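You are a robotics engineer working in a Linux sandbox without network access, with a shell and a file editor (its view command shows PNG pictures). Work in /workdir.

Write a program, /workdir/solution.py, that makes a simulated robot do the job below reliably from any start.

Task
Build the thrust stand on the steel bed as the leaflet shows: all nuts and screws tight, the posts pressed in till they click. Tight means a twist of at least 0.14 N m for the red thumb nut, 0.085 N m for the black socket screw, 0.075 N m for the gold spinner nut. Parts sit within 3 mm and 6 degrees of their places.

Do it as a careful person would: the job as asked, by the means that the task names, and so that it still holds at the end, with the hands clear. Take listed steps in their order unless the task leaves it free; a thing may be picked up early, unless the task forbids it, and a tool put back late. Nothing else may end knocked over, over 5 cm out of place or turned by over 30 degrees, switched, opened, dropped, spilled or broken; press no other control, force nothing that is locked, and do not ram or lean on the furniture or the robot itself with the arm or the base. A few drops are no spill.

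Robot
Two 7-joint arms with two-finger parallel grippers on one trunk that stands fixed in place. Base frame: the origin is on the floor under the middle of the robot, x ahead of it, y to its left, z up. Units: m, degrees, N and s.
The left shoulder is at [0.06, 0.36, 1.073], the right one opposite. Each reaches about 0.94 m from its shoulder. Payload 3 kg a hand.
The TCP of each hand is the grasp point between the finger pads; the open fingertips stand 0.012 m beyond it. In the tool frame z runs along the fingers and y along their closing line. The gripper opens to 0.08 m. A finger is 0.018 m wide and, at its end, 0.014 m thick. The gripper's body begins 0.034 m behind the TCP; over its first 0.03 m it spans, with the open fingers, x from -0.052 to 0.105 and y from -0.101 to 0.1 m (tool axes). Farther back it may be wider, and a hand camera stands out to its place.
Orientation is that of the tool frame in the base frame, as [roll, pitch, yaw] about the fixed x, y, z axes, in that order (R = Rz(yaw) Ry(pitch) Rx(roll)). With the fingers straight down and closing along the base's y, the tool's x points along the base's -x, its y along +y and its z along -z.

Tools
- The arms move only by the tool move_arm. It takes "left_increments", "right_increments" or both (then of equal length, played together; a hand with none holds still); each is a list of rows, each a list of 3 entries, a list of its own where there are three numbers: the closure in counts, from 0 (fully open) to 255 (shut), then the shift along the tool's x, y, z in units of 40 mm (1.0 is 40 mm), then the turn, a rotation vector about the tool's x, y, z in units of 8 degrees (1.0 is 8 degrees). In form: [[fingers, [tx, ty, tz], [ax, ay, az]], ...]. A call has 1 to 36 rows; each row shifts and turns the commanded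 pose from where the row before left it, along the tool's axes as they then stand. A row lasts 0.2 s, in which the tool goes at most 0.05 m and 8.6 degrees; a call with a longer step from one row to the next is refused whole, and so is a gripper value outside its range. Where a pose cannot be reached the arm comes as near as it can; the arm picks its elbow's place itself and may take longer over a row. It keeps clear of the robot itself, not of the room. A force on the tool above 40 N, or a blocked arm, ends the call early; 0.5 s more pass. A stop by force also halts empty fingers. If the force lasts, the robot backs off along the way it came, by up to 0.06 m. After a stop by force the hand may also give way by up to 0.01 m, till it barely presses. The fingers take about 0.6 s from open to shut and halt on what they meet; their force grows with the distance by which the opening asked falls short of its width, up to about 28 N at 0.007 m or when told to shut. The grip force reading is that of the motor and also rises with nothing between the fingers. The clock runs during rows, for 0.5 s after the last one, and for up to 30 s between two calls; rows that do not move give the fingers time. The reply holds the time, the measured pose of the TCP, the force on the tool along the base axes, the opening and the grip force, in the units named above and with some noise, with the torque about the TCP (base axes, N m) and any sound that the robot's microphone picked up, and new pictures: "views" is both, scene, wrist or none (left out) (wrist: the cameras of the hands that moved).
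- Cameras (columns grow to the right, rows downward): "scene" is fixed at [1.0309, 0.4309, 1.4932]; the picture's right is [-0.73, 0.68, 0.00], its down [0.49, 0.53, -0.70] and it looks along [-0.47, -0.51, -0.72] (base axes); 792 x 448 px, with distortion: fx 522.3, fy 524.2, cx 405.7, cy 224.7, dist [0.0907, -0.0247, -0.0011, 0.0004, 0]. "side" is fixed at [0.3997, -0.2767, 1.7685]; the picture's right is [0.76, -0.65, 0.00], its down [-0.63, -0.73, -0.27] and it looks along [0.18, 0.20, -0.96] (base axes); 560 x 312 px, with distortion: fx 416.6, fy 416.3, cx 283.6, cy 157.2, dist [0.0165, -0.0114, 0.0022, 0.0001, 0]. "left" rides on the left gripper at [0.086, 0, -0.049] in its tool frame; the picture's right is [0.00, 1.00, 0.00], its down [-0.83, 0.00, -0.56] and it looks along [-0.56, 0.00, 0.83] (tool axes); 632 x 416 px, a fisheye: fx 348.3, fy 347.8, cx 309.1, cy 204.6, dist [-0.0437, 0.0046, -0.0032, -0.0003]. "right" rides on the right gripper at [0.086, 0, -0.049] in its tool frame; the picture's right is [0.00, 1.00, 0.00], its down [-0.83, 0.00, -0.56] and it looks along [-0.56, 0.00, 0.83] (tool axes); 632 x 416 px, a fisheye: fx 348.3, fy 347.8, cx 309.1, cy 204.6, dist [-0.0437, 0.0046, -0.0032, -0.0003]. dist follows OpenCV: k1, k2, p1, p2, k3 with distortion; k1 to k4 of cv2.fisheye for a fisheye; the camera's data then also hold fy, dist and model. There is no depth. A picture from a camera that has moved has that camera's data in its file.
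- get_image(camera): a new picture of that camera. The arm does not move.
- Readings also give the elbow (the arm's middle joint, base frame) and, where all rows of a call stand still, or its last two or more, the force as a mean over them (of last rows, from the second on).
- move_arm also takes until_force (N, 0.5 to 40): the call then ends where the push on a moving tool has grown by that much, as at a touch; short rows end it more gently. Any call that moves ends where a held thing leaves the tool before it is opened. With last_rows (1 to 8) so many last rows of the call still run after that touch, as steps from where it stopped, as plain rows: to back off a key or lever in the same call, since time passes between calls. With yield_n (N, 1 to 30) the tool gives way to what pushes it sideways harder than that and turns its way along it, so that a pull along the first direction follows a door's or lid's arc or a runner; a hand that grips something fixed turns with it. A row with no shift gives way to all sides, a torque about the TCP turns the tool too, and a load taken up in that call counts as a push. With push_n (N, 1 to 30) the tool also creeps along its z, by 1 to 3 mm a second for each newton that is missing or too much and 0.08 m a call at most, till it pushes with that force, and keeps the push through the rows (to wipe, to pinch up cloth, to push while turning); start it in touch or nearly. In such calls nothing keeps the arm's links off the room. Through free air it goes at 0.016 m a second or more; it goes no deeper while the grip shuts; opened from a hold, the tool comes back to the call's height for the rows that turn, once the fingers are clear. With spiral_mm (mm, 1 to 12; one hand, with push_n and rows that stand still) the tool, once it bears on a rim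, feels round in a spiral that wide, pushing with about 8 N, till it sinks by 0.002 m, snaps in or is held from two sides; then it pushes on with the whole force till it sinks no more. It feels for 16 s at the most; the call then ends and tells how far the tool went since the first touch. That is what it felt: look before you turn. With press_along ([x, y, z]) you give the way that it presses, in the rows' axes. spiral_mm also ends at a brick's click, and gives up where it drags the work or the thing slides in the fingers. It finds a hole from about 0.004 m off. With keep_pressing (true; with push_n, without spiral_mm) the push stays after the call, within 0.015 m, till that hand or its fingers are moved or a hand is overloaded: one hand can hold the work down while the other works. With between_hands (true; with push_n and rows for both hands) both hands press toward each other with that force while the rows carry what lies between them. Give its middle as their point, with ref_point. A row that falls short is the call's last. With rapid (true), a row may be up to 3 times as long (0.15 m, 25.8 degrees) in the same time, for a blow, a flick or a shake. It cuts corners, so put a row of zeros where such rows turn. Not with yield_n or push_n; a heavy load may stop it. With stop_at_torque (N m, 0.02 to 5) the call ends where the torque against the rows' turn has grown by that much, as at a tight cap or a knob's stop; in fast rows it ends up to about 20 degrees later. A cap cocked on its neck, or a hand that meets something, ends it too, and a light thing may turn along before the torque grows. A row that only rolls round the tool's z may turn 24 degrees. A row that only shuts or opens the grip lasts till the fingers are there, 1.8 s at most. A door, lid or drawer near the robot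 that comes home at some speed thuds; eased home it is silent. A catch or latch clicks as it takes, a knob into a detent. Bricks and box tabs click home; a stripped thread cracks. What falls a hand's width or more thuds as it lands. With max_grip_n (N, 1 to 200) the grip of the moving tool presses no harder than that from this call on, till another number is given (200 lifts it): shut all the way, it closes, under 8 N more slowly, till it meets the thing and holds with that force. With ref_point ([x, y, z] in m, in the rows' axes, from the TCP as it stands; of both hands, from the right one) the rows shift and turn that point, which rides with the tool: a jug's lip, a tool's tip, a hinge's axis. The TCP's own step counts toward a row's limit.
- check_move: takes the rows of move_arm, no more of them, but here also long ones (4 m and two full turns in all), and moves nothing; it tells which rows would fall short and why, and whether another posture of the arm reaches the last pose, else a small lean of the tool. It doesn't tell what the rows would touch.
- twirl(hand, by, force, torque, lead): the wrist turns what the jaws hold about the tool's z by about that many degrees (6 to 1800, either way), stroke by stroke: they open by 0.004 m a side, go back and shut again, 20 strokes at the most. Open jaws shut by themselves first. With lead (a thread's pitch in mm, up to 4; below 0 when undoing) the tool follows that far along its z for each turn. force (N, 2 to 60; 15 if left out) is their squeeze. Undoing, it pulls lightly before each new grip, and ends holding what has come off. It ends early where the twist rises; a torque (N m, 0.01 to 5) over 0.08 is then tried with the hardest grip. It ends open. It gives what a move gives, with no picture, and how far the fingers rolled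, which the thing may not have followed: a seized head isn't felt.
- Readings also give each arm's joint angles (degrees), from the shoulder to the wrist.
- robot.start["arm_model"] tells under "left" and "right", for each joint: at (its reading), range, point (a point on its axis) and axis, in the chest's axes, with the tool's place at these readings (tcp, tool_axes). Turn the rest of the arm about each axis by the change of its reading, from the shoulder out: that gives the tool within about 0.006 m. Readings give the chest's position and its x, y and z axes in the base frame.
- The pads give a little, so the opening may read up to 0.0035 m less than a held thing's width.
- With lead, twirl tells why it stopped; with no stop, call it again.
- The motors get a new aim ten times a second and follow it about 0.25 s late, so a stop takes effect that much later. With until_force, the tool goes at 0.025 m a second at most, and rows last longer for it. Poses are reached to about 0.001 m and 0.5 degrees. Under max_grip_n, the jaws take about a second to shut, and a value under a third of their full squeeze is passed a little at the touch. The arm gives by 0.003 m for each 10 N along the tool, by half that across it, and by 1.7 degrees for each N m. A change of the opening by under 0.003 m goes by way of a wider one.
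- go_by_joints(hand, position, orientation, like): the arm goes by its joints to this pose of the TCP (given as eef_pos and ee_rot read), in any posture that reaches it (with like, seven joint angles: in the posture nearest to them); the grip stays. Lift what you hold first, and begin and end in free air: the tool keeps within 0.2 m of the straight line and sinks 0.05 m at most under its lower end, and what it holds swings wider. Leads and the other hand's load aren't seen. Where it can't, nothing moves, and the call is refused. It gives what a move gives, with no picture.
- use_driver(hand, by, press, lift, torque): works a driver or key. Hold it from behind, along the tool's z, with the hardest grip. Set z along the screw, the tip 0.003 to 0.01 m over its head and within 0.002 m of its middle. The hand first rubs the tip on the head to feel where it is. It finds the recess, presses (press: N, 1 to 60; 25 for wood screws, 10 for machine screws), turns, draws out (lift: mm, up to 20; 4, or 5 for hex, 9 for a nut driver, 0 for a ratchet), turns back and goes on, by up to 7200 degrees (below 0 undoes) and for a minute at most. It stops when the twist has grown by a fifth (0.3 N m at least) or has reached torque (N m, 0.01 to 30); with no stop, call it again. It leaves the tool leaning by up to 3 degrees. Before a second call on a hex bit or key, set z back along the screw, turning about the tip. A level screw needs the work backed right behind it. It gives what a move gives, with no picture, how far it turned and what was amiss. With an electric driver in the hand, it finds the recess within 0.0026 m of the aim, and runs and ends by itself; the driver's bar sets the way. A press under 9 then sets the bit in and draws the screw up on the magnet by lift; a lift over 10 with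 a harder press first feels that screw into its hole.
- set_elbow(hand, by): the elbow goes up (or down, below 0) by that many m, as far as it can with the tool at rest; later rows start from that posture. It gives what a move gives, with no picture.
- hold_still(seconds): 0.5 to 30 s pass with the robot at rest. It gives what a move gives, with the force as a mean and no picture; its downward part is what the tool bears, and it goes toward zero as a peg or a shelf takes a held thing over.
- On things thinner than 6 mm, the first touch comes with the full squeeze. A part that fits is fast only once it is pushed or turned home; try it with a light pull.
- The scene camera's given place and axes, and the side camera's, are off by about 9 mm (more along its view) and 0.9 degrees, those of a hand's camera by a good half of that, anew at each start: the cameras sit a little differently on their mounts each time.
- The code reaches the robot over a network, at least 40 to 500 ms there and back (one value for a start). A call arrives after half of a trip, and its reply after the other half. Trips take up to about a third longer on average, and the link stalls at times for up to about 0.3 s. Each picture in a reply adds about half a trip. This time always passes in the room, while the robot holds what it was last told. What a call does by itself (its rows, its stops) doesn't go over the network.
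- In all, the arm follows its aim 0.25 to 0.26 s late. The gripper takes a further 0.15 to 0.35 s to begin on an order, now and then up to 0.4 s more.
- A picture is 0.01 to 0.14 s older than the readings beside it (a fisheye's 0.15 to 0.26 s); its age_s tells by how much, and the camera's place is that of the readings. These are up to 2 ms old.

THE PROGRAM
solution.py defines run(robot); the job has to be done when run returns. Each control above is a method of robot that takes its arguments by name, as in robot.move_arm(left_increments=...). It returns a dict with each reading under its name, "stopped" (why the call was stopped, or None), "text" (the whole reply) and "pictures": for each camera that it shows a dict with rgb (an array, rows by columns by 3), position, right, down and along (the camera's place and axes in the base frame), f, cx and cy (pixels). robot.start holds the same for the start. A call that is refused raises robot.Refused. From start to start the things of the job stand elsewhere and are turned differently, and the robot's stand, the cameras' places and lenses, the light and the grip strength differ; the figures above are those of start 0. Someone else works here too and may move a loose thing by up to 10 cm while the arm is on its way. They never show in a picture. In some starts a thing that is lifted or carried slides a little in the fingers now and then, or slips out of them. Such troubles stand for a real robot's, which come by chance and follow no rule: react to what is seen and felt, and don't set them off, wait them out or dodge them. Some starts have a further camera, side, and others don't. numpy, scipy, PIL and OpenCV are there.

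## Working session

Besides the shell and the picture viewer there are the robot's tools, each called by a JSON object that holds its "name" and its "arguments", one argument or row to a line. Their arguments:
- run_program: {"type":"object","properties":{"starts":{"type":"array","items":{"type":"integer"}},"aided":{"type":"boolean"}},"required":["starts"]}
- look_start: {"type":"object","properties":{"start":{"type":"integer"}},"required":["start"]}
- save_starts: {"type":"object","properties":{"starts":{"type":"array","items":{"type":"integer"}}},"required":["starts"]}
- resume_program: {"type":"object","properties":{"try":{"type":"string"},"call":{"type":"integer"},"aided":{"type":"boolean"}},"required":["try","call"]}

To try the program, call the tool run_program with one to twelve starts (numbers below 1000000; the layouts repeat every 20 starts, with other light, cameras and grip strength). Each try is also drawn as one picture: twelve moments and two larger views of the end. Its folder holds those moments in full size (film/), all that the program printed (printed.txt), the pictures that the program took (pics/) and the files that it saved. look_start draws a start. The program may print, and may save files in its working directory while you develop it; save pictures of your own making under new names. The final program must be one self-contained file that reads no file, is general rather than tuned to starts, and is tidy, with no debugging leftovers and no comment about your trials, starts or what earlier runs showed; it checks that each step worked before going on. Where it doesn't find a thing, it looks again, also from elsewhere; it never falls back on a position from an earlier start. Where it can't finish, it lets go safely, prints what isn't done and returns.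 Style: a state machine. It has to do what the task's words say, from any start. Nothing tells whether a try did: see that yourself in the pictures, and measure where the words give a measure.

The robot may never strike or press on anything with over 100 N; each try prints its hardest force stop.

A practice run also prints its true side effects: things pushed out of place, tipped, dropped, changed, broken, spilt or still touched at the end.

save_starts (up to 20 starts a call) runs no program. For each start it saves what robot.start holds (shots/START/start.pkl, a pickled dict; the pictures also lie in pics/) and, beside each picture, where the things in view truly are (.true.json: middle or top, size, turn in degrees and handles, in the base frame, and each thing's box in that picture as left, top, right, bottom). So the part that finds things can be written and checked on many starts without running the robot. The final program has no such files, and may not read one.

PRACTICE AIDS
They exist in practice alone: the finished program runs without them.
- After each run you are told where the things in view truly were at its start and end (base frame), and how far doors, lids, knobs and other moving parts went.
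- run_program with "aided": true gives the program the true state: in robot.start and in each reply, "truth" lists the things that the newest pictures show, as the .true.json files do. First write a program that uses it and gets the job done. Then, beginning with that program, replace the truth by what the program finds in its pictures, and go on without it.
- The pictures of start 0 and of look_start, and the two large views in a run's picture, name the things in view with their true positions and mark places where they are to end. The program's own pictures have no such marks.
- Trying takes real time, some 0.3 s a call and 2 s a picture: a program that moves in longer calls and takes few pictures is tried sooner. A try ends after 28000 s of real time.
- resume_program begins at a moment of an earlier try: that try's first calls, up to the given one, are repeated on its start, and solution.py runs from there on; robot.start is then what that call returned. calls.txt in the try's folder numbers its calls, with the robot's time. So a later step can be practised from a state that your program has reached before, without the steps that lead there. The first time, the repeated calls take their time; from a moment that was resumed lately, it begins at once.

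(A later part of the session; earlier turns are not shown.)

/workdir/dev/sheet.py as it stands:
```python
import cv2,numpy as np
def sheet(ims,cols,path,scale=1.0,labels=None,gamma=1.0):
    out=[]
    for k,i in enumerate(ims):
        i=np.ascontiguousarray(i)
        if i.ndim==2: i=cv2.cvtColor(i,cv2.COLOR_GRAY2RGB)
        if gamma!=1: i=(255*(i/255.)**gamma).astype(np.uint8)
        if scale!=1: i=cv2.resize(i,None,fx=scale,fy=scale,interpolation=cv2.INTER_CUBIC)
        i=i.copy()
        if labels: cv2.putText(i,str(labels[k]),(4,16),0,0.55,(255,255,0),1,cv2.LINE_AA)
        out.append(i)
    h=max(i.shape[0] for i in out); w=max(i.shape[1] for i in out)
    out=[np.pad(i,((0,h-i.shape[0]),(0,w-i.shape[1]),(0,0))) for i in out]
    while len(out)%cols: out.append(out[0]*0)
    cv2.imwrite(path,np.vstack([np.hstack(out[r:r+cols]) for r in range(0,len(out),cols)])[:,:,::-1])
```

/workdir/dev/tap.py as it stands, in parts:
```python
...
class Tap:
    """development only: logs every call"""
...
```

View /workdir/v/a.png

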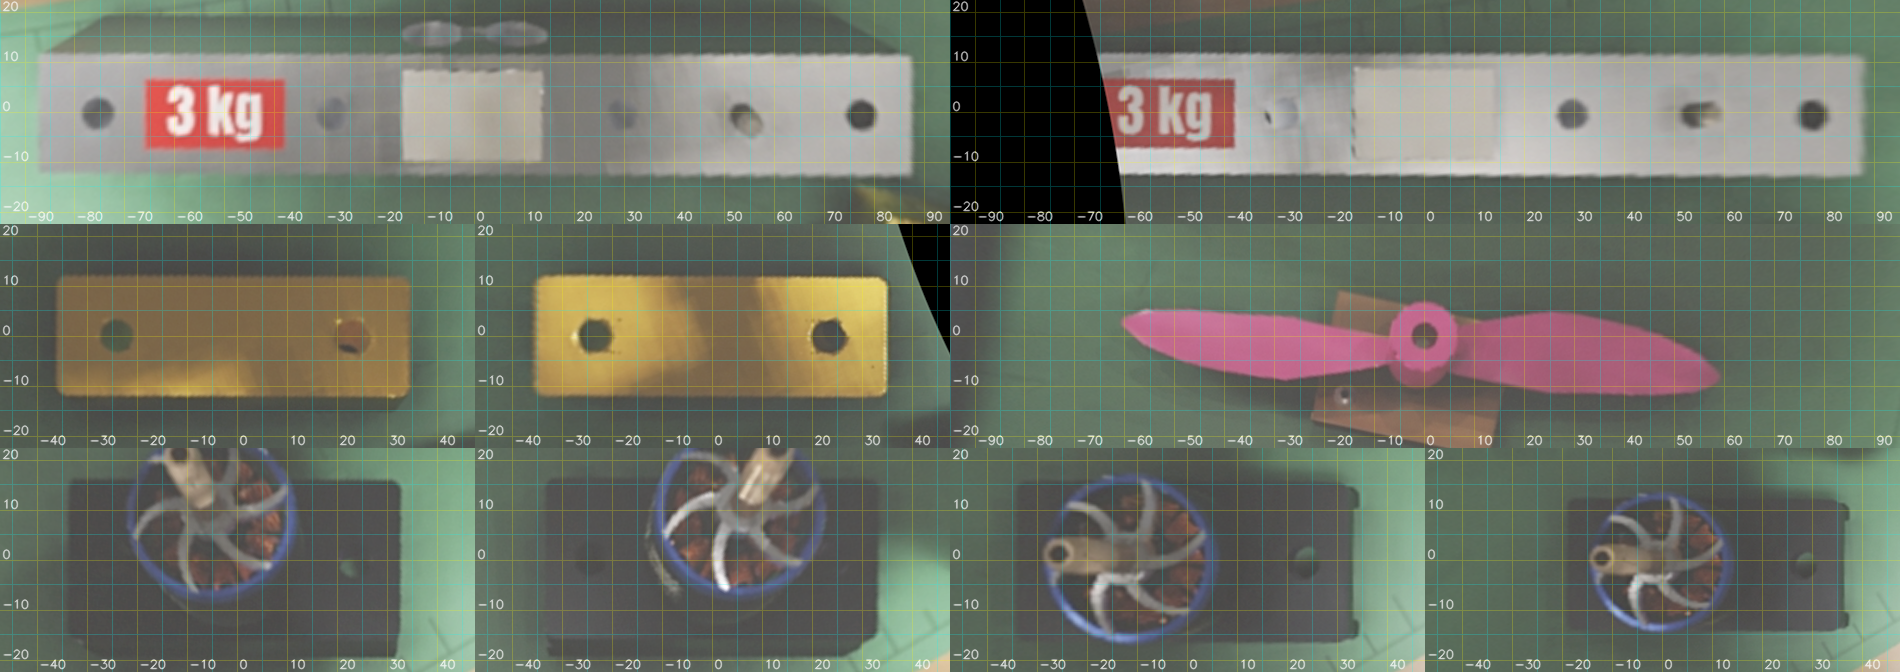

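View /workdir/v/b.png

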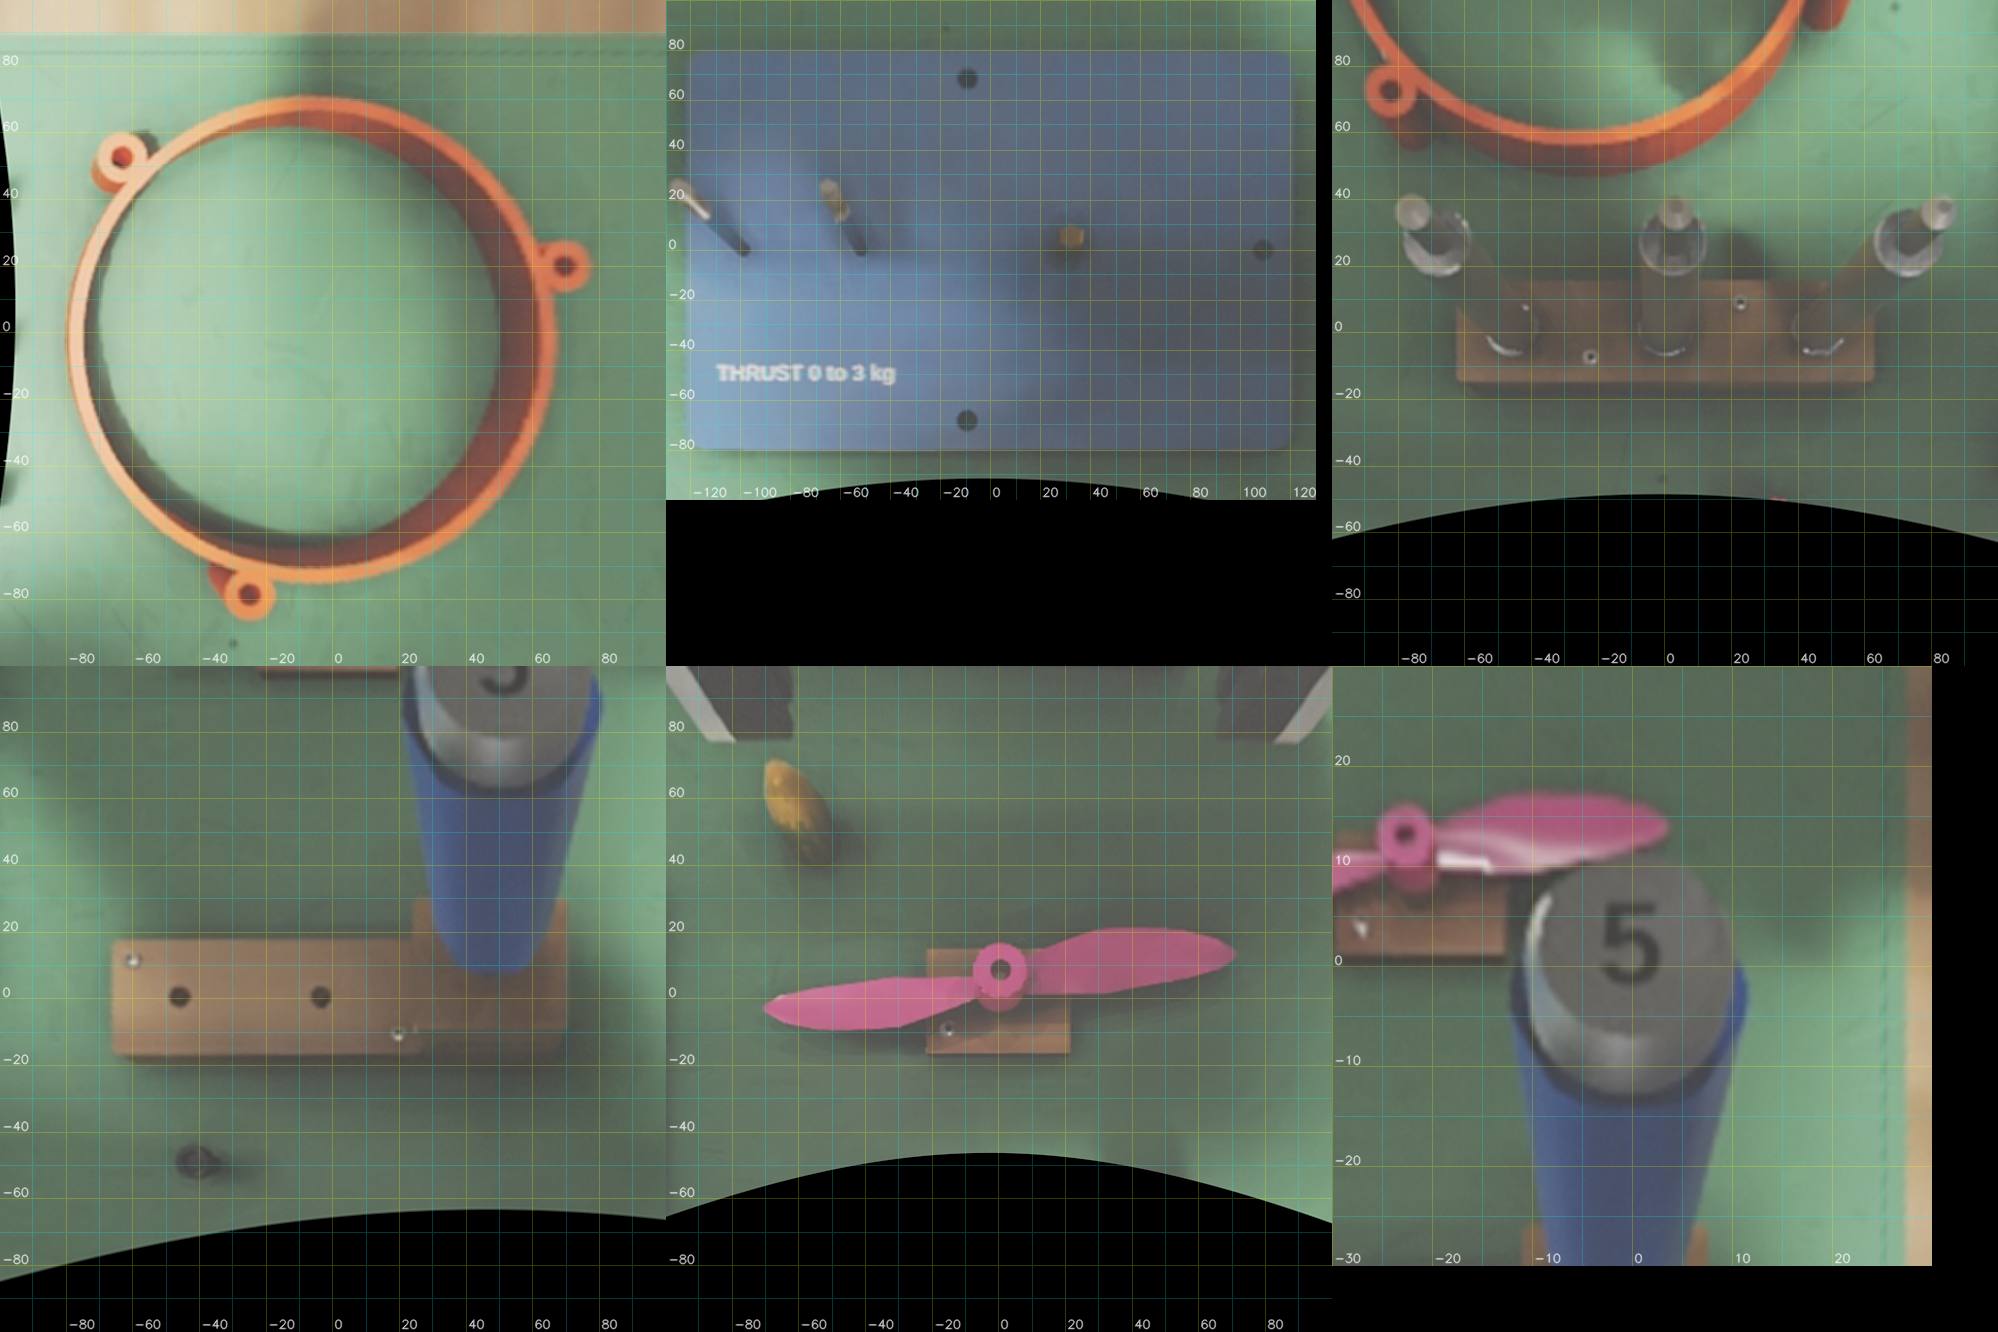

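```bash
cd /workdir
cd dev; cat > p1_geometry.py <<'EOF'
"""Builds the thrust stand of the leaflet with a two-armed robot.

A state machine walks through the leaflet's steps. Every part is found with a
hand camera by fitting its shape to the pictures, is looked at again just
before it is gripped and once more in the fingers, is set in by feel, and is
checked in its place before the next step begins.
"""
import math

import cv2
import numpy as np
from scipy.spatial.transform import Rotation

MM = 0.001
UP = np.array([0.0, 0.0, 1.0])


# --------------------------------------------------------------------------
# Poses (4 x 4 matrices)
# --------------------------------------------------------------------------

def shift(x=0.0, y=0.0, z=0.0):
    pose = np.eye(4)
    pose[:3, 3] = x, y, z
    return pose


def turn(axis, degrees):
    pose = np.eye(4)
    pose[:3, :3] = Rotation.from_euler(axis, degrees, degrees=True).as_matrix()
    return pose


def flat(x, y, z, yaw=0.0):
    return shift(x, y, z) @ turn("z", yaw)


def raised(pose, height):
    return shift(z=height) @ pose


def inverse(pose):
    return np.linalg.inv(pose)


def apply(pose, points):
    return np.asarray(points, float) @ pose[:3, :3].T + pose[:3, 3]


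def yaw_of(pose):
    return math.degrees(math.atan2(pose[1, 0], pose[0, 0]))


def lean_of(pose):
    """Angle between the pose's z axis and straight up."""
    return math.degrees(math.acos(np.clip(pose[2, 2], -1, 1)))


def wrap(angle, period=360.0):
    return (angle + period / 2) % period - period / 2


def angle_between(a, b):
    return math.degrees(Rotation.from_matrix(a[:3, :3].T @ b[:3, :3]).magnitude())


def distance(a, b):
    return float(np.linalg.norm(a[:3, 3] - b[:3, 3]))


def unit(vectors):
    vectors = np.asarray(vectors, float)
    return vectors / (np.linalg.norm(vectors, axis=-1, keepdims=True) + 1e-12)


def pointing_down(position, yaw=0.0, tilt=0.0):
    """Tool pose with the fingers down. At yaw 0 the camera is on the robot's
    side; a positive tilt, about the closing line, lowers the camera."""
    return flat(*position, yaw) @ turn("y", 180.0 - tilt)
EOF
cat > p4_arm.py <<'EOF'


# --------------------------------------------------------------------------
# The arms: reach and clearance
# --------------------------------------------------------------------------

CAMERA_ON_TOOL = np.array([0.086, 0.0, -0.049])
CAMERA_SLANT = 34.2
FINGERTIP = 12 * MM
FULL_OPENING = 80 * MM
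HAND_BOXES = np.array([
    [[-22, -104, -60], [22, 104, -34]],
    [[-30, -104, -110], [30, 104, -60]],
    [[-30, -92, -152], [30, 92, -110]],
    [[-45, -45, -160], [45, 45, -100]],
    [[-53, -18, -84], [-20, 18, -39]],
    [[20, -9, -98], [80, 9, -68]],
    [[74, -18, -84], [114, 18, -46]],
]) * MM
CORNER_PICKS = np.array([[i, j, k] for i in (0, 1) for j in (0, 1) for k in (0, 1)])


def finger_boxes(opening):
    """Boxes round both fingers, in the tool frame."""
    inner = opening / 2
    boxes = []
    for half, thick, top, end in ((9, 14, -6, 12), (10.5, 21, -18, -6), (10.5, 27, -34, -18)):
        outer = inner + thick * MM
        boxes.append([[-half * MM, inner, top * MM], [half * MM, outer, end * MM]])
        boxes.append([[-half * MM, -outer, top * MM], [half * MM, -inner, end * MM]])
    return np.array(boxes)


def box_corners(boxes):
    return boxes[:, CORNER_PICKS, np.arange(3)].reshape(-1, 3)


def gap_to_boxes(points, boxes):
    """Least signed distance from any of the points to any of the boxes."""
    if not len(points):
        return 1.0
    beyond = np.maximum(boxes[:, None, 0] - points, points - boxes[:, None, 1])
    outside = np.linalg.norm(np.maximum(beyond, 0), axis=-1)
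    return float((outside + np.minimum(beyond.max(-1), 0)).min())


class ArmModel:
    """Kinematics of one arm, from the joint axes that the robot reports."""

    def __init__(self, start, side):
        model = start["arm_model"][side]
        chest = np.array(start["chest position"], float)
        self.at = np.radians(model["at"])
        self.limits = np.radians(model["range"])
        self.points = np.array(model["point"], float) + chest
        self.axes = unit(model["axis"])
        self.tool = shift(*(np.array(model["tcp"]) + chest))
        self.tool[:3, :3] = Rotation.from_matrix(np.array(model["tool_axes"]).T).as_matrix()
        self.sense = float(np.sign(self.axes[0, 2]))

    def forward(self, joints):
        """Tool poses, joint points and joint axes for rows of joint angles."""
        pose = np.tile(np.eye(4), (len(joints), 1, 1))
        points, axes = [], []
        for point, axis, angle in zip(self.points, self.axes, (joints - self.at).T):
            points.append(pose[:, :3, :3] @ point + pose[:, :3, 3])
            axes.append(pose[:, :3, :3] @ axis)
            step = np.tile(np.eye(4), (len(joints), 1, 1))
            step[:, :3, :3] = Rotation.from_rotvec(angle[:, None] * axis).as_matrix()
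            step[:, :3, 3] = point - step[:, :3, :3] @ point
            pose = pose @ step
        return pose @ self.tool, np.stack(points, 1), np.stack(axes, 1)

    def solve(self, poses, swivel=0.0):
        """Joint angles for each pose, with the upper arm rolled by swivel,
        and how many degrees they stay inside the limits (below 0: no reach)."""
        poses = np.asarray(poses)
        ahead = poses[:, :3, 3] - 0.2 * poses[:, :3, 2] - self.points[0]
        bearing = np.arctan2(ahead[:, 1], ahead[:, 0])
        yaw = np.arctan2(-poses[:, 0, 1], poses[:, 1, 1])
        joints = np.tile(np.radians([0.0, 15.0, swivel, 125.0, 0.0, 40.0, 0.0]), (len(poses), 1))
        joints[:, 0] = self.sense * bearing - joints[:, 2]
        joints[:, 6] = self.sense * (bearing - yaw)
        free = [0, 1, 3, 4, 5, 6]
        for _ in range(25):
            tool, points, axes = self.forward(joints)
            twist = poses[:, :3, :3] @ tool[:, :3, :3].transpose(0, 2, 1)
            miss = np.hstack([poses[:, :3, 3] - tool[:, :3, 3],
                              0.2 * Rotation.from_matrix(twist).as_rotvec()])
            if np.abs(miss).max() < 1e-4:
                break
            sweep = np.cross(axes, tool[:, None, :3, 3] - points)
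            slope = np.concatenate([sweep, 0.2 * axes], -1)[:, free]
            normal = slope @ slope.transpose(0, 2, 1) + 1e-5 * np.eye(6)
            step = np.linalg.solve(normal, slope @ miss[..., None])[..., 0]
            joints[:, free] += step / np.maximum(1, np.abs(step).max(1, keepdims=True) / 0.4)
        middle = self.limits.mean(1)
        joints = middle + wrap(joints - middle, 2 * math.pi)
        room = np.minimum(joints - self.limits[:, 0], self.limits[:, 1] - joints)
        room[:, 3] = np.minimum(room[:, 3], joints[:, 3] - math.radians(28))
        return joints, np.where(np.abs(miss).max(1) < 5e-4, np.degrees(room.min(1)), -1.0)

    def spheres(self, joints):
        """Centres (rows, spheres, 3) and radii of balls that cover the arm's links."""
        tool, points, axes = self.forward(joints)
        elbow, wrist, down = points[:, 3], points[:, 4], tool[:, :3, 2]
        flange = tool[:, :3, 3] - 0.207 * down
        balls = [(points[:, 2], 0.065), ((points[:, 0] + points[:, 2]) / 2, 0.065),
                 (elbow + 0.055 * axes[:, 3], 0.062), (elbow - 0.055 * axes[:, 3], 0.062),
                 (0.7 * elbow + 0.3 * wrist, 0.075), (0.35 * elbow + 0.65 * wrist, 0.06),
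                 (wrist, 0.055), (wrist + 0.07 * axes[:, 5], 0.06),
                 (flange, 0.052), (flange - 0.04 * down, 0.052)]
        return np.stack([centre for centre, _ in balls], 1), np.array([r for _, r in balls])
EOF
cat > t_arm.py <<'EOF'
exec(open('p1_geometry.py').read()); exec(open('p4_arm.py').read())
import pickle,time
np.set_printoptions(precision=3,suppress=True,linewidth=200)
s=pickle.load(open('../shots/11/start.pkl','rb'))
for side in ('right','left'):
    M=ArmModel(s,side)
    P=pointing_down(s[side+'_eef_pos']); print(np.degrees(M.solve([P])[0]),s[side+'_joint angles'], M.axes[5])
M=ArmModel(s,'right')
print(M.forward(np.radians([[27.4, 39.7, 19.5, 91.8, -15.5, 51.1, 52.8],[-29.9, 1.0, 66.7, 165.6, -3.6, 14.1, -49.4]]))[0])
print(pointing_down([0,0,0],90,40))
for r in (0.22,0.25,0.28,0.3,0.33,0.5,0.7,0.75,0.77,0.79,0.8):
    t=time.time()
    q,m=M.solve([pointing_down([0.06+r,-0.36,z]) for z in (0.755,0.80,0.87,0.95,1.05)])
    print(r,m.round(0),np.degrees(q[0]).round(0),np.degrees(q[-1]).round(0),round(time.time()-t,3))
EOF
python3 t_arm.py
```

```text
[[ -0.892  -0.877   0.    131.055  -0.005  49.818  -0.89 ]] [-0.6, -0.9, -0.2, 131.1, 0.0, 49.8, -0.9] [0.015 1.    0.   ]
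[[ 22.927  12.708   0.    107.62   -0.001  59.68   22.93 ]] [18.7, 12.7, 4.6, 107.6, -1.2, 59.7, 23.7] [0.402 0.915 0.   ]
[[[-1.     0.005 -0.003  0.562]
  [ 0.005  1.     0.005  0.12 ]
  [ 0.003  0.005 -1.     0.881]
  [ 0.     0.     0.     1.   ]]

 [[-0.005 -1.    -0.002  0.333]
  [-1.     0.005 -0.    -0.148]
  [ 0.     0.002 -1.     0.829]
  [ 0.     0.     0.     1.   ]]]
[[-0.    -1.     0.     0.   ]
 [-0.766  0.     0.643  0.   ]
 [-0.643  0.    -0.766  0.   ]
 [ 0.     0.     0.     1.   ]]
0.22 [ -7. -12. -14. -10.   2.] [  0.  16.   0. 181.   0. -17.   0.] [  0. -68.   0. 172.  -0.  76.   0.] 0.002
0.25 [-3. -7. -9. -5.  6.] [  0.  16.   0. 177.   0. -13.   0.] [  0. -59.   0. 168.  -0.  70.   0.] 0.002
0.28 [ 2. -2. -4. -1.  9.] [  0.  16.   0. 172.   0.  -8.   0.] [  0. -51.   0. 165.  -0.  66.   0.] 0.002
0.3 [ 5.  2. -0.  3. 12.] [  0.  17.   0. 169.   0.  -6.   0.] [  0. -46.   0. 162.  -0.  64.   0.] 0.001
0.33 [ 9.  7.  5.  8. 16.] [  0.  18.   0. 165.   0.  -2.   0.] [  0. -39.   0. 158.  -0.  61.   0.] 0.001
0.5 [39. 37. 36. 38. 44.] [  0.  29.   0. 135.  -0.  16.   0.] [  0.  -7.   0. 130.  -0.  57.   0.] 0.001
0.7 [47. 52. 59. 61. 54.] [ 0. 52.  0. 87. -0. 40.  0.] [ 0. 28.  0. 82. -0. 70.  0.] 0.001
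0.75 [37. 43. 45. 43. 33.] [ 0. 62.  0. 69. -0. 49.  0.] [ 0. 41.  0. 61. -0. 78.  0.] 0.002
0.77 [31. 34. 36. 33. 21.] [ 0. 67.  0. 59. -0. 54.  0.] [ 0. 48.  0. 49. -0. 83.  0.] 0.002
0.79 [16. 22. 24. 20. -1.] [ 0. 75.  0. 44. -0. 61.  0.] [ 0. 63.  0. 23. -0. 94.  0.] 0.006
0.8 [-1. 11. 15.  8. -1.] [ 0. 82.  0. 30. -0. 67.  0.] [  0.  70.   0.  10.  -0. 100.   0.] 0.006
```

```bash
cd /workdir/dev; python3 - <<'EOF'
s=open('p4_arm.py').read()
a=s.index('    def solve(self'); b=s.index('    def spheres')
s=s[:a]+'''    def solve(self, poses, elbow_out=0.0):
        """Joint angles for each pose with the elbow so far left of upright, and
        how many degrees they stay inside the limits (below 0: out of reach)."""
        poses = np.asarray(poses)
        ahead = poses[:, :3, 3] - 0.2 * poses[:, :3, 2] - self.points[0]
        bearing = np.arctan2(ahead[:, 1], ahead[:, 0])
        leftward = np.stack([-np.sin(bearing), np.cos(bearing), 0 * bearing], 1)
        yaw = np.arctan2(-poses[:, 0, 1], poses[:, 1, 1])
        joints = np.tile(np.radians([0.0, 25.0, 0.0, 125.0, 0.0, 40.0, 0.0]), (len(poses), 1))
        joints[:, 2] = -self.sense * np.sign(elbow_out)
        joints[:, 0] = self.sense * bearing - joints[:, 2]
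        joints[:, 6] = self.sense * (bearing - yaw)
        for _ in range(30):
            tool, points, axes = self.forward(joints)
            twist = poses[:, :3, :3] @ tool[:, :3, :3].transpose(0, 2, 1)
            posture, posture_slope = -0.2 * joints[:, 2], np.zeros((len(poses), 7))
            posture_slope[:, 2] = 0.2
            if elbow_out:
                posture = elbow_out - ((points[:, 3] - self.points[0]) * leftward).sum(1)
                swing = np.cross(axes[:, :3], points[:, 3:4] - points[:, :3])
                posture_slope[:, :3] = (swing * leftward[:, None]).sum(-1)
            miss = np.hstack([poses[:, :3, 3] - tool[:, :3, 3],
                              0.2 * Rotation.from_matrix(twist).as_rotvec(), posture[:, None]])
            if np.abs(miss).max() < 1e-4:
                break
            sweep = np.cross(axes, tool[:, None, :3, 3] - points)
            slope = np.concatenate([sweep, 0.2 * axes, posture_slope[..., None]], -1)
            normal = slope @ slope.transpose(0, 2, 1) + 1e-5 * np.eye(7)
            step = np.linalg.solve(normal, slope @ miss[..., None])[..., 0]
            joints += step / np.maximum(1, np.abs(step).max(1, keepdims=True) / 0.4)
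        middle = self.limits.mean(1)
        joints = middle + wrap(joints - middle, 2 * math.pi)
        room = np.minimum(joints - self.limits[:, 0], self.limits[:, 1] - joints)
        room[:, 3] = np.minimum(room[:, 3], joints[:, 3] - math.radians(28))
        return joints, np.where(np.abs(miss).max(1) < 5e-4, np.degrees(room.min(1)), -1.0)

'''+s[b:]
open('p4_arm.py','w').write(s)
EOF
cat > t_arm.py <<'EOF'
exec(open('p1_geometry.py').read()); exec(open('p4_arm.py').read())
import pickle,time
np.set_printoptions(precision=3,suppress=True,linewidth=200)
s=pickle.load(open('../shots/11/start.pkl','rb'))
M=ArmModel(s,'right')
for r in (0.25,0.28,0.3,0.5):
  for e in (0,0.08,0.15,0.22):
    t=time.time()
    q,m=M.solve([pointing_down([0.06+r,-0.36,z]) for z in (0.755,0.80,0.87,0.95,1.05)],e)
    print(r,e,m.round(0),np.degrees(q[0]).round(0),np.degrees(q[3]).round(0),round(time.time()-t,3))
EOF
python3 t_arm.py
cat > m1.py <<'EOF'
class H:
    def __init__(s,robot,side):
        s.r=robot; s.side=side; s.M=ArmModel(robot.start,side); s.take(robot.start); s.aim=s.pose.copy()
        s.grip=0 if s.w>0.078 else (255 if robot.start[side+'_finger_force']>5 else int(255*(1-s.w/0.08)))
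    def take(s,rep):
        s.rep=rep
        s.pose=shift(*rep[s.side+'_eef_pos']); s.pose[:3,:3]=Rotation.from_euler('xyz',rep[s.side+'_ee_rot'],degrees=True).as_matrix()
        s.w=rep[s.side+'_gripper_width']; s.F=np.array(rep[s.side+'_contact_force'])
        if rep['stopped']: s.aim=s.pose.copy()
        for t in rep.get('truth') or []: TR.append(t)
        for c,p in (rep.get('pictures') or {}).items(): LOG.append(dict(tag=TAG[0],cam=c,pic=p,pose=s.pose.copy(),w=s.w,truth=rep.get('truth')))
        return rep
    def rows(s,goal,step=0.04):
        rel=inverse(s.aim)@goal; rv=Rotation.from_matrix(rel[:3,:3]).as_rotvec(degrees=True)
        n=max(1,math.ceil(np.linalg.norm(rel[:3,3])/step),math.ceil(np.linalg.norm(rv)/8))
        s.aim=goal.copy()
        return [[s.grip,(Rotation.from_rotvec(-rv*i/n,degrees=True).apply(rel[:3,3])/n/0.04).tolist(),(rv/n/8).tolist()] for i in range(n)]
    def call(s,rows,**k): return s.take(s.r.move_arm(**{s.side+'_increments':rows},**k))
    def line(s,goal,step=0.04,**k): return s.call(s.rows(goal,step),**k)
    def still(s,n=1,**k): return s.call([[s.grip,[0,0,0],[0,0,0]]]*n,**k)
    def open(s,w,**k):
        s.grip=int(round(255*(1-w/0.08))); return s.still(**k)
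    def hop(s,goal,e=0):
        q,m=s.M.solve([goal],e)
        rep=s.take(s.r.go_by_joints(hand=s.side,position=goal[:3,3].tolist(),orientation=Rotation.from_matrix(goal[:3,:3]).as_euler('xyz',degrees=True).tolist(),like=np.degrees(q[0]).tolist()))
        s.aim=goal.copy()
        print('hop',np.degrees(q[0]).round(0),rep[s.side+'_joint angles'],s.err(goal))
    def err(s,goal): return ((s.pose[:3,3]-goal[:3,3])*1e3).round(1),np.degrees(Rotation.from_matrix(s.pose[:3,:3]@goal[:3,:3].T).as_rotvec()).round(1)
    def servo(s,goal,tol=0.00035):
        for i in range(4):
            d=goal[:3,3]-s.pose[:3,3]
            if np.hypot(d[0],d[1])<tol and abs(d[2])<0.001: break
            s.line(shift(*(0.75*d))@s.aim)
        print('  servo',i,s.err(goal))
    def look(s,tag):
        TAG[0]=tag; return s.still(views='wrist')
TR=[];LOG=[];TAG=['']
def truth(name,k=0):
    c=[t for t in TR if t['name'].endswith(name)]
    return c
def show(name):
    for t in LOG[-1]['truth'] or []:
        if name in t['name']: print('   truth',t['name'],t['centre'],t['yaw'],t['tilt'],t['foot_top_z'])
def pick(A,p,yaw,w,tag,h=0.06):
    G=pointing_down(p,yaw)
    A.grip=int(255*(1-w/0.08)); A.line(shift(z=max(0,0.93-A.aim[2,3]))@A.aim)
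    A.hop(raised(G,0.93-p[2]))
    A.line(raised(G,h)); A.look(tag+' hover'); show(tag)
    A.line(raised(G,0.02)); A.servo(raised(G,0.02))
    A.line(raised(A.aim,-0.02),step=0.01); print('  at',A.err(G))
    A.grip=255; A.still(); print('  gripped',A.w,A.err(G)); g=A.pose.copy()
    A.line(raised(A.aim,0.06),step=0.02); A.look(tag+' held'); show(tag)
    return g
def carry(A,G,h,tag):
    A.line(shift(z=max(0,0.93-A.aim[2,3]))@A.aim)
    A.hop(raised(G,0.93-G[2,3]))
    A.line(raised(G,h)); A.servo(raised(G,h)); A.look(tag+' over'); show(tag)
def done(A,w,tag):
    A.open(w); A.aim=A.pose.copy(); A.line(raised(A.aim,0.06)); A.look(tag+' placed'); show(tag)
def finish(): pickle.dump(LOG,open('log.pkl','wb'))
import pickle
np.set_printoptions(precision=4,suppress=True,linewidth=200)
BX,BY=0.5379,-0.1749
EOF
cat > m1a.py <<'EOF'
def run(robot):
    robot=Tap(robot)
    A=H(robot,'right'); L=H(robot,'left')
    try:
        L.hop(pointing_down([0.30,0.62,1.15],0))
        # block
        pick(A,[0.396,-0.057,0.756],69,0.04,'block')
        G=pointing_down([BX,BY+0.1055,0.766],90)
        carry(A,G,0.052,'block')
        A.line(raised(A.aim,-0.056),until_force=3); print(A.err(G),A.F)
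        if A.pose[2,3]>G[2,3]+0.004:
            A.still(4,push_n=8,spiral_mm=4); print(A.err(G),A.F)
        done(A,0.04,'block')
        # cell
        pick(A,[0.330,-0.170,0.756],81,0.04,'cell')
        G=pointing_down([BX,BY+0.0535,0.778],-90)
        carry(A,G,0.04,'cell')
        A.line(raised(A.aim,-0.044),until_force=3); print(A.err(G),A.F)
        if A.pose[2,3]>G[2,3]+0.004:
            A.still(4,push_n=8,spiral_mm=4); print(A.err(G),A.F)
        done(A,0.04,'cell')
        for p,u in (([0.423,-0.182,0.7545],0.082),([0.381,0.057,0.7545],0.129)):
            pick(A,p,0,0.034,'thumb')
            G=pointing_down([BX,BY+u,0.784+0.0145],0)
            carry(A,G,0.018,'thumb')
            A.line(raised(A.aim,-0.018),until_force=3); print(A.err(G),A.F)
            for k in range(4):
                r=A.take(robot.twirl(hand='right',by=1800,lead=1.0,torque=0.2,force=15)); print(A.err(G),A.F,A.w)
                if r['stopped']: break
            A.aim=A.pose.copy()
            done(A,0.034,'thumb')
    finally: finish()
EOF
cat p1_geometry.py p4_arm.py tap.py m1.py m1a.py > ../solution.py
```

```text
0.25 0 [-3. -7. -9. -5.  6.] [  0.  16.   0. 177.   0. -13.   0.] [  0. -49.   0. 179.  -0.  50.   0.] 0.002
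0.25 0.08 [12. -0. -7. -5. -2.] [ 31.  19. -10. 162. 104.   3. -83.] [ 165.   51. -158.  179.   21.   52.  -14.] 0.003
0.25 0.15 [ 9.  2. -5. -3.  7.] [ 67.  24. -41. 165. 102.  16. -74.] [ 152.   56. -142.  177.   37.   58.  -26.] 0.002
0.25 0.22 [ 8.  2. -3. -1.  8.] [ 88.  36. -57. 166. 103.  31. -69.] [ 140.   65. -128.  175.   51.   68.  -36.] 0.002
0.28 0 [ 2. -2. -4. -1.  9.] [  0.  16.   0. 172.   0.  -8.   0.] [  0. -40.   0. 175.  -0.  45.   0.] 0.002
0.28 0.08 [13.  4. -2.  0.  0.] [ 32.  19. -13. 161.  90.   4. -70.] [ 162.   42. -156.  174.   21.   48.  -15.] 0.002
0.28 0.15 [13.  6.  0.  2. 11.] [ 65.  26. -42. 161.  94.  17. -68.] [ 147.   48. -139.  172.   37.   54.  -26.] 0.002
0.28 0.22 [12.  7.  2.  3. 12.] [ 84.  38. -57. 162.  98.  31. -66.] [ 135.   58. -125.  171.   51.   64.  -37.] 0.002
0.3 0 [ 5.  2. -0.  3. 12.] [  0.  17.   0. 169.   0.  -6.   0.] [  0. -35.   0. 171.  -0.  43.   0.] 0.001
0.3 0.08 [14.  6.  2.  3.  1.] [ 32.  20. -14. 160.  80.   5. -62.] [ 159.   37. -154.  171.   21.   46.  -15.] 0.003
0.3 0.15 [15.  9.  4.  5. 13.] [ 63.  27. -42. 159.  89.  17. -65.] [ 143.   44. -136.  169.   38.   52.  -27.] 0.002
0.3 0.22 [15. 10.  6.  7. 15.] [ 82.  39. -57. 159.  95.  32. -64.] [ 131.   54. -122.  167.   51.   62.  -37.] 0.002
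0.5 0 [39. 37. 36. 38. 44.] [  0.  29.  -0. 135.  -0.  16.   0.] [  0.   2.   0. 136.  -0.  42.   0.] 0.001
0.5 0.08 [41. 39. 38. 39. 45.] [ 27.  33. -22. 133.  36.  20. -26.] [ 82.  15. -82. 135.  21.  45. -15.] 0.002
0.5 0.15 [44. 41. 39. 40. 46.] [ 47.  41. -41. 130.  58.  30. -40.] [ 85.  29. -86. 134.  38.  51. -27.] 0.002
0.5 0.22 [45. 43. 42. 42. 48.] [ 63.  54. -56. 128.  75.  44. -47.] [ 85.  46. -90. 132.  54.  62. -37.] 0.002
```

{"name": "run_program", "arguments": {
  "starts": [11],
  "aided": true
}}

```text
start 11: the program ran to its end; ended at 559 s after 104 calls; force stops 0; side effects: none; picture: runs/007_start11/film.png
truly, at the start (base frame, m): brass spacer block middle [0.396, -0.057, 0.746], turned -111.0 degrees; load cell middle [0.33, -0.17, 0.753], turned 81.0 degrees; mounted motor middle [0.342, -0.37, 0.764], turned -121.0 degrees; pink propeller middle [0.578, -0.377, 0.757], turned -78.0 degrees; guard ring middle [0.573, 0.118, 0.748], turned 16.0 degrees; red thumb nut middle [0.423, -0.182, 0.747], turned -84.0 degrees; red thumb nut middle [0.381, 0.057, 0.747], turned 19.0 degrees; black socket screw middle [0.515, -0.422, 0.749], turned -112.0 degrees; black socket screw middle [0.409, -0.34, 0.749], turned 85.0 degrees; guard post middle [0.44, 0.135, 0.784], turned -90.0 degrees; guard post middle [0.44, 0.09, 0.784], turned -90.0 degrees; guard post middle [0.44, 0.045, 0.784], turned -90.0 degrees; gold spinner nut middle [0.63, -0.32, 0.751], turned 87.0 degrees; blue hex driver middle [0.458, -0.427, 0.815], turned -90.0 degrees; leaflet middle [0.791, -0.228, 0.873], turned -94.0 degrees; steel bed middle [0.538, -0.145, 0.768], turned -90.0 degrees
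truly, at the end (base frame, m): brass spacer block middle [0.538, -0.07, 0.756], turned -90.0 degrees; load cell middle [0.537, -0.122, 0.775], turned -90.0 degrees; mounted motor middle [0.342, -0.37, 0.764], turned -121.0 degrees; pink propeller middle [0.578, -0.377, 0.757], turned -78.0 degrees; guard ring middle [0.573, 0.118, 0.748], turned 16.0 degrees; red thumb nut middle [0.538, -0.093, 0.791], turned 157.0 degrees; red thumb nut middle [0.537, -0.046, 0.791], turned 9.0 degrees; black socket screw middle [0.515, -0.422, 0.749], turned -112.0 degrees; black socket screw middle [0.409, -0.34, 0.749], turned 85.0 degrees; guard post middle [0.44, 0.135, 0.784], turned -90.0 degrees; guard post middle [0.44, 0.09, 0.784], turned -90.0 degrees; guard post middle [0.44, 0.045, 0.784], turned -90.0 degrees; gold spinner nut middle [0.63, -0.32, 0.751], turned 87.0 degrees; steel bed middle [0.538, -0.144, 0.768], turned -90.0 degrees; leaflet middle [0.791, -0.228, 0.873], turned -94.0 degrees; blue hex driver middle [0.458, -0.427, 0.815], turned -90.0 degrees
truly, parts that move: teal mailer front wall turns from 90 (shut) to 0 (open) degrees: 0 at the start, 0 to 0 on the way, 0 at the end; teal mailer right inner wall turns from 90 (shut) to 0 (open) degrees: -0 at the start, -0 to -0 on the way, -0 at the end
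2, -0. , -0.2]))
  gripped 0.019 (array([-1.2, -0.4,  0.3]), array([ 0.2, -0. , -0.2]))
   truth red thumb nut [0.423, -0.181, 0.808] -83.0 0 [0.8, 0.815]
   truth red thumb nut [0.381, 0.057, 0.747] 19.0 0 [0.74, 0.754]
hop [ 29.  11.   0. 127.  -0.  42.  29.] [27.9, 11.0, 1.3, 127.1, -0.1, 41.8, 29.4] (array([ 0. ,  0.1, -0.6]), array([ 0.2, -0. , -0.2]))
  servo 3 (array([-0.3,  0.3,  0.5]), array([ 0.2, -0. , -0.2]))
   truth red thumb nut [0.538, -0.093, 0.81] -83.0 0 [0.803, 0.817]
   truth red thumb nut [0.381, 0.057, 0.747] 19.0 0 [0.74, 0.754]
(array([-0.1,  0. , 10. ]), array([ 0.2, -0.1, -0.2])) [ 0.1 -0.6  0.6]
(array([ 0.3, -0.1,  6.8]), array([   0.1,    0.1, -111. ])) [ 0.2 -0.6 -0.1] 0.0312
(array([ 0. , -0.1,  5.4]), array([  -0.1,    0.1, -111.4])) [ 0.2 -0.2  0.1] 0.0312
(array([ 0.5, -0.1,  4.6]), array([-0.3,  0.7, 21.2])) [0.1 0.4 0. ] 0.0308
   truth red thumb nut [0.538, -0.093, 0.791] 157.0 0 [0.784, 0.798]
   truth red thumb nut [0.381, 0.057, 0.747] 19.0 0 [0.74, 0.754]
hop [ 52.   8.   0. 131.  -0.  41.  52.] [46.1, 8.0, 6.4, 131.3, -1.5, 40.9, 53.4] (array([-0.4,  0.2,  0.3]), array([-0.2, -0. ,  0.1]))
   truth red thumb nut [0.538, -0.093, 0.791] 157.0 0 [0.784, 0.798]
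   truth red thumb nut [0.381, 0.057, 0.747] 19.0 0 [0.74, 0.754]
  servo 3 (array([-0.2,  0.1, -0.5]), array([-0.2,  0.2,  0.2]))
  at (array([ 0.5,  0.1, -0.5]), array([-0.2,  0.2,  0.2]))
  gripped 0.0187 (array([ 0.5,  0.2, -0.4]), array([-0.2,  0.2,  0.2]))
   truth red thumb nut [0.538, -0.093, 0.791] 157.0 0 [0.784, 0.798]
   truth red thumb nut [0.38, 0.057, 0.806] 18.0 0 [0.799, 0.813]
hop [ 33.  15.   0. 122.  -0.  44.  33.] [33.9, 14.6, -0.6, 121.8, 0.2, 43.6, 33.0] (array([ 0.6, -0.2,  0.3]), array([-0. ,  0. ,  0.1]))
  servo 3 (array([-0.1, -0.3,  0.5]), array([0.1, 0. , 0.1]))
   truth red thumb nut [0.538, -0.093, 0.791] 157.0 0 [0.784, 0.798]
   truth red thumb nut [0.537, -0.046, 0.81] 18.0 0 [0.803, 0.817]
(array([ 0.2, -0.2,  5.7]), array([ 0.1, -0.1,  0.2])) [ 0.2  1.  -0.9]
(array([-0.3, -0. ,  3.7]), array([  -0.5,   -0.1, -100.6])) [ 0.   0.6 -0.2] 0.031
(array([-0.2, -0.3,  2. ]), array([  -0.3,    0.5, -100.8])) [-0.2 -0.1  0.5] 0.031
(array([-0.3, -0.6,  1.8]), array([   0.3,    0.9, -101. ])) [ 0.4  0.1 -0.1] 0.0304
(array([-0.3,  0.5,  1. ]), array([   0.8,    1.4, -100.8])) [ 0.4  0.4 -0.6] 0.0311
   truth red thumb nut [0.538, -0.093, 0.791] 157.0 0 [0.784, 0.798]
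   truth red thumb nut [0.537, -0.046, 0.791] 9.0 0 [0.784, 0.798]
```

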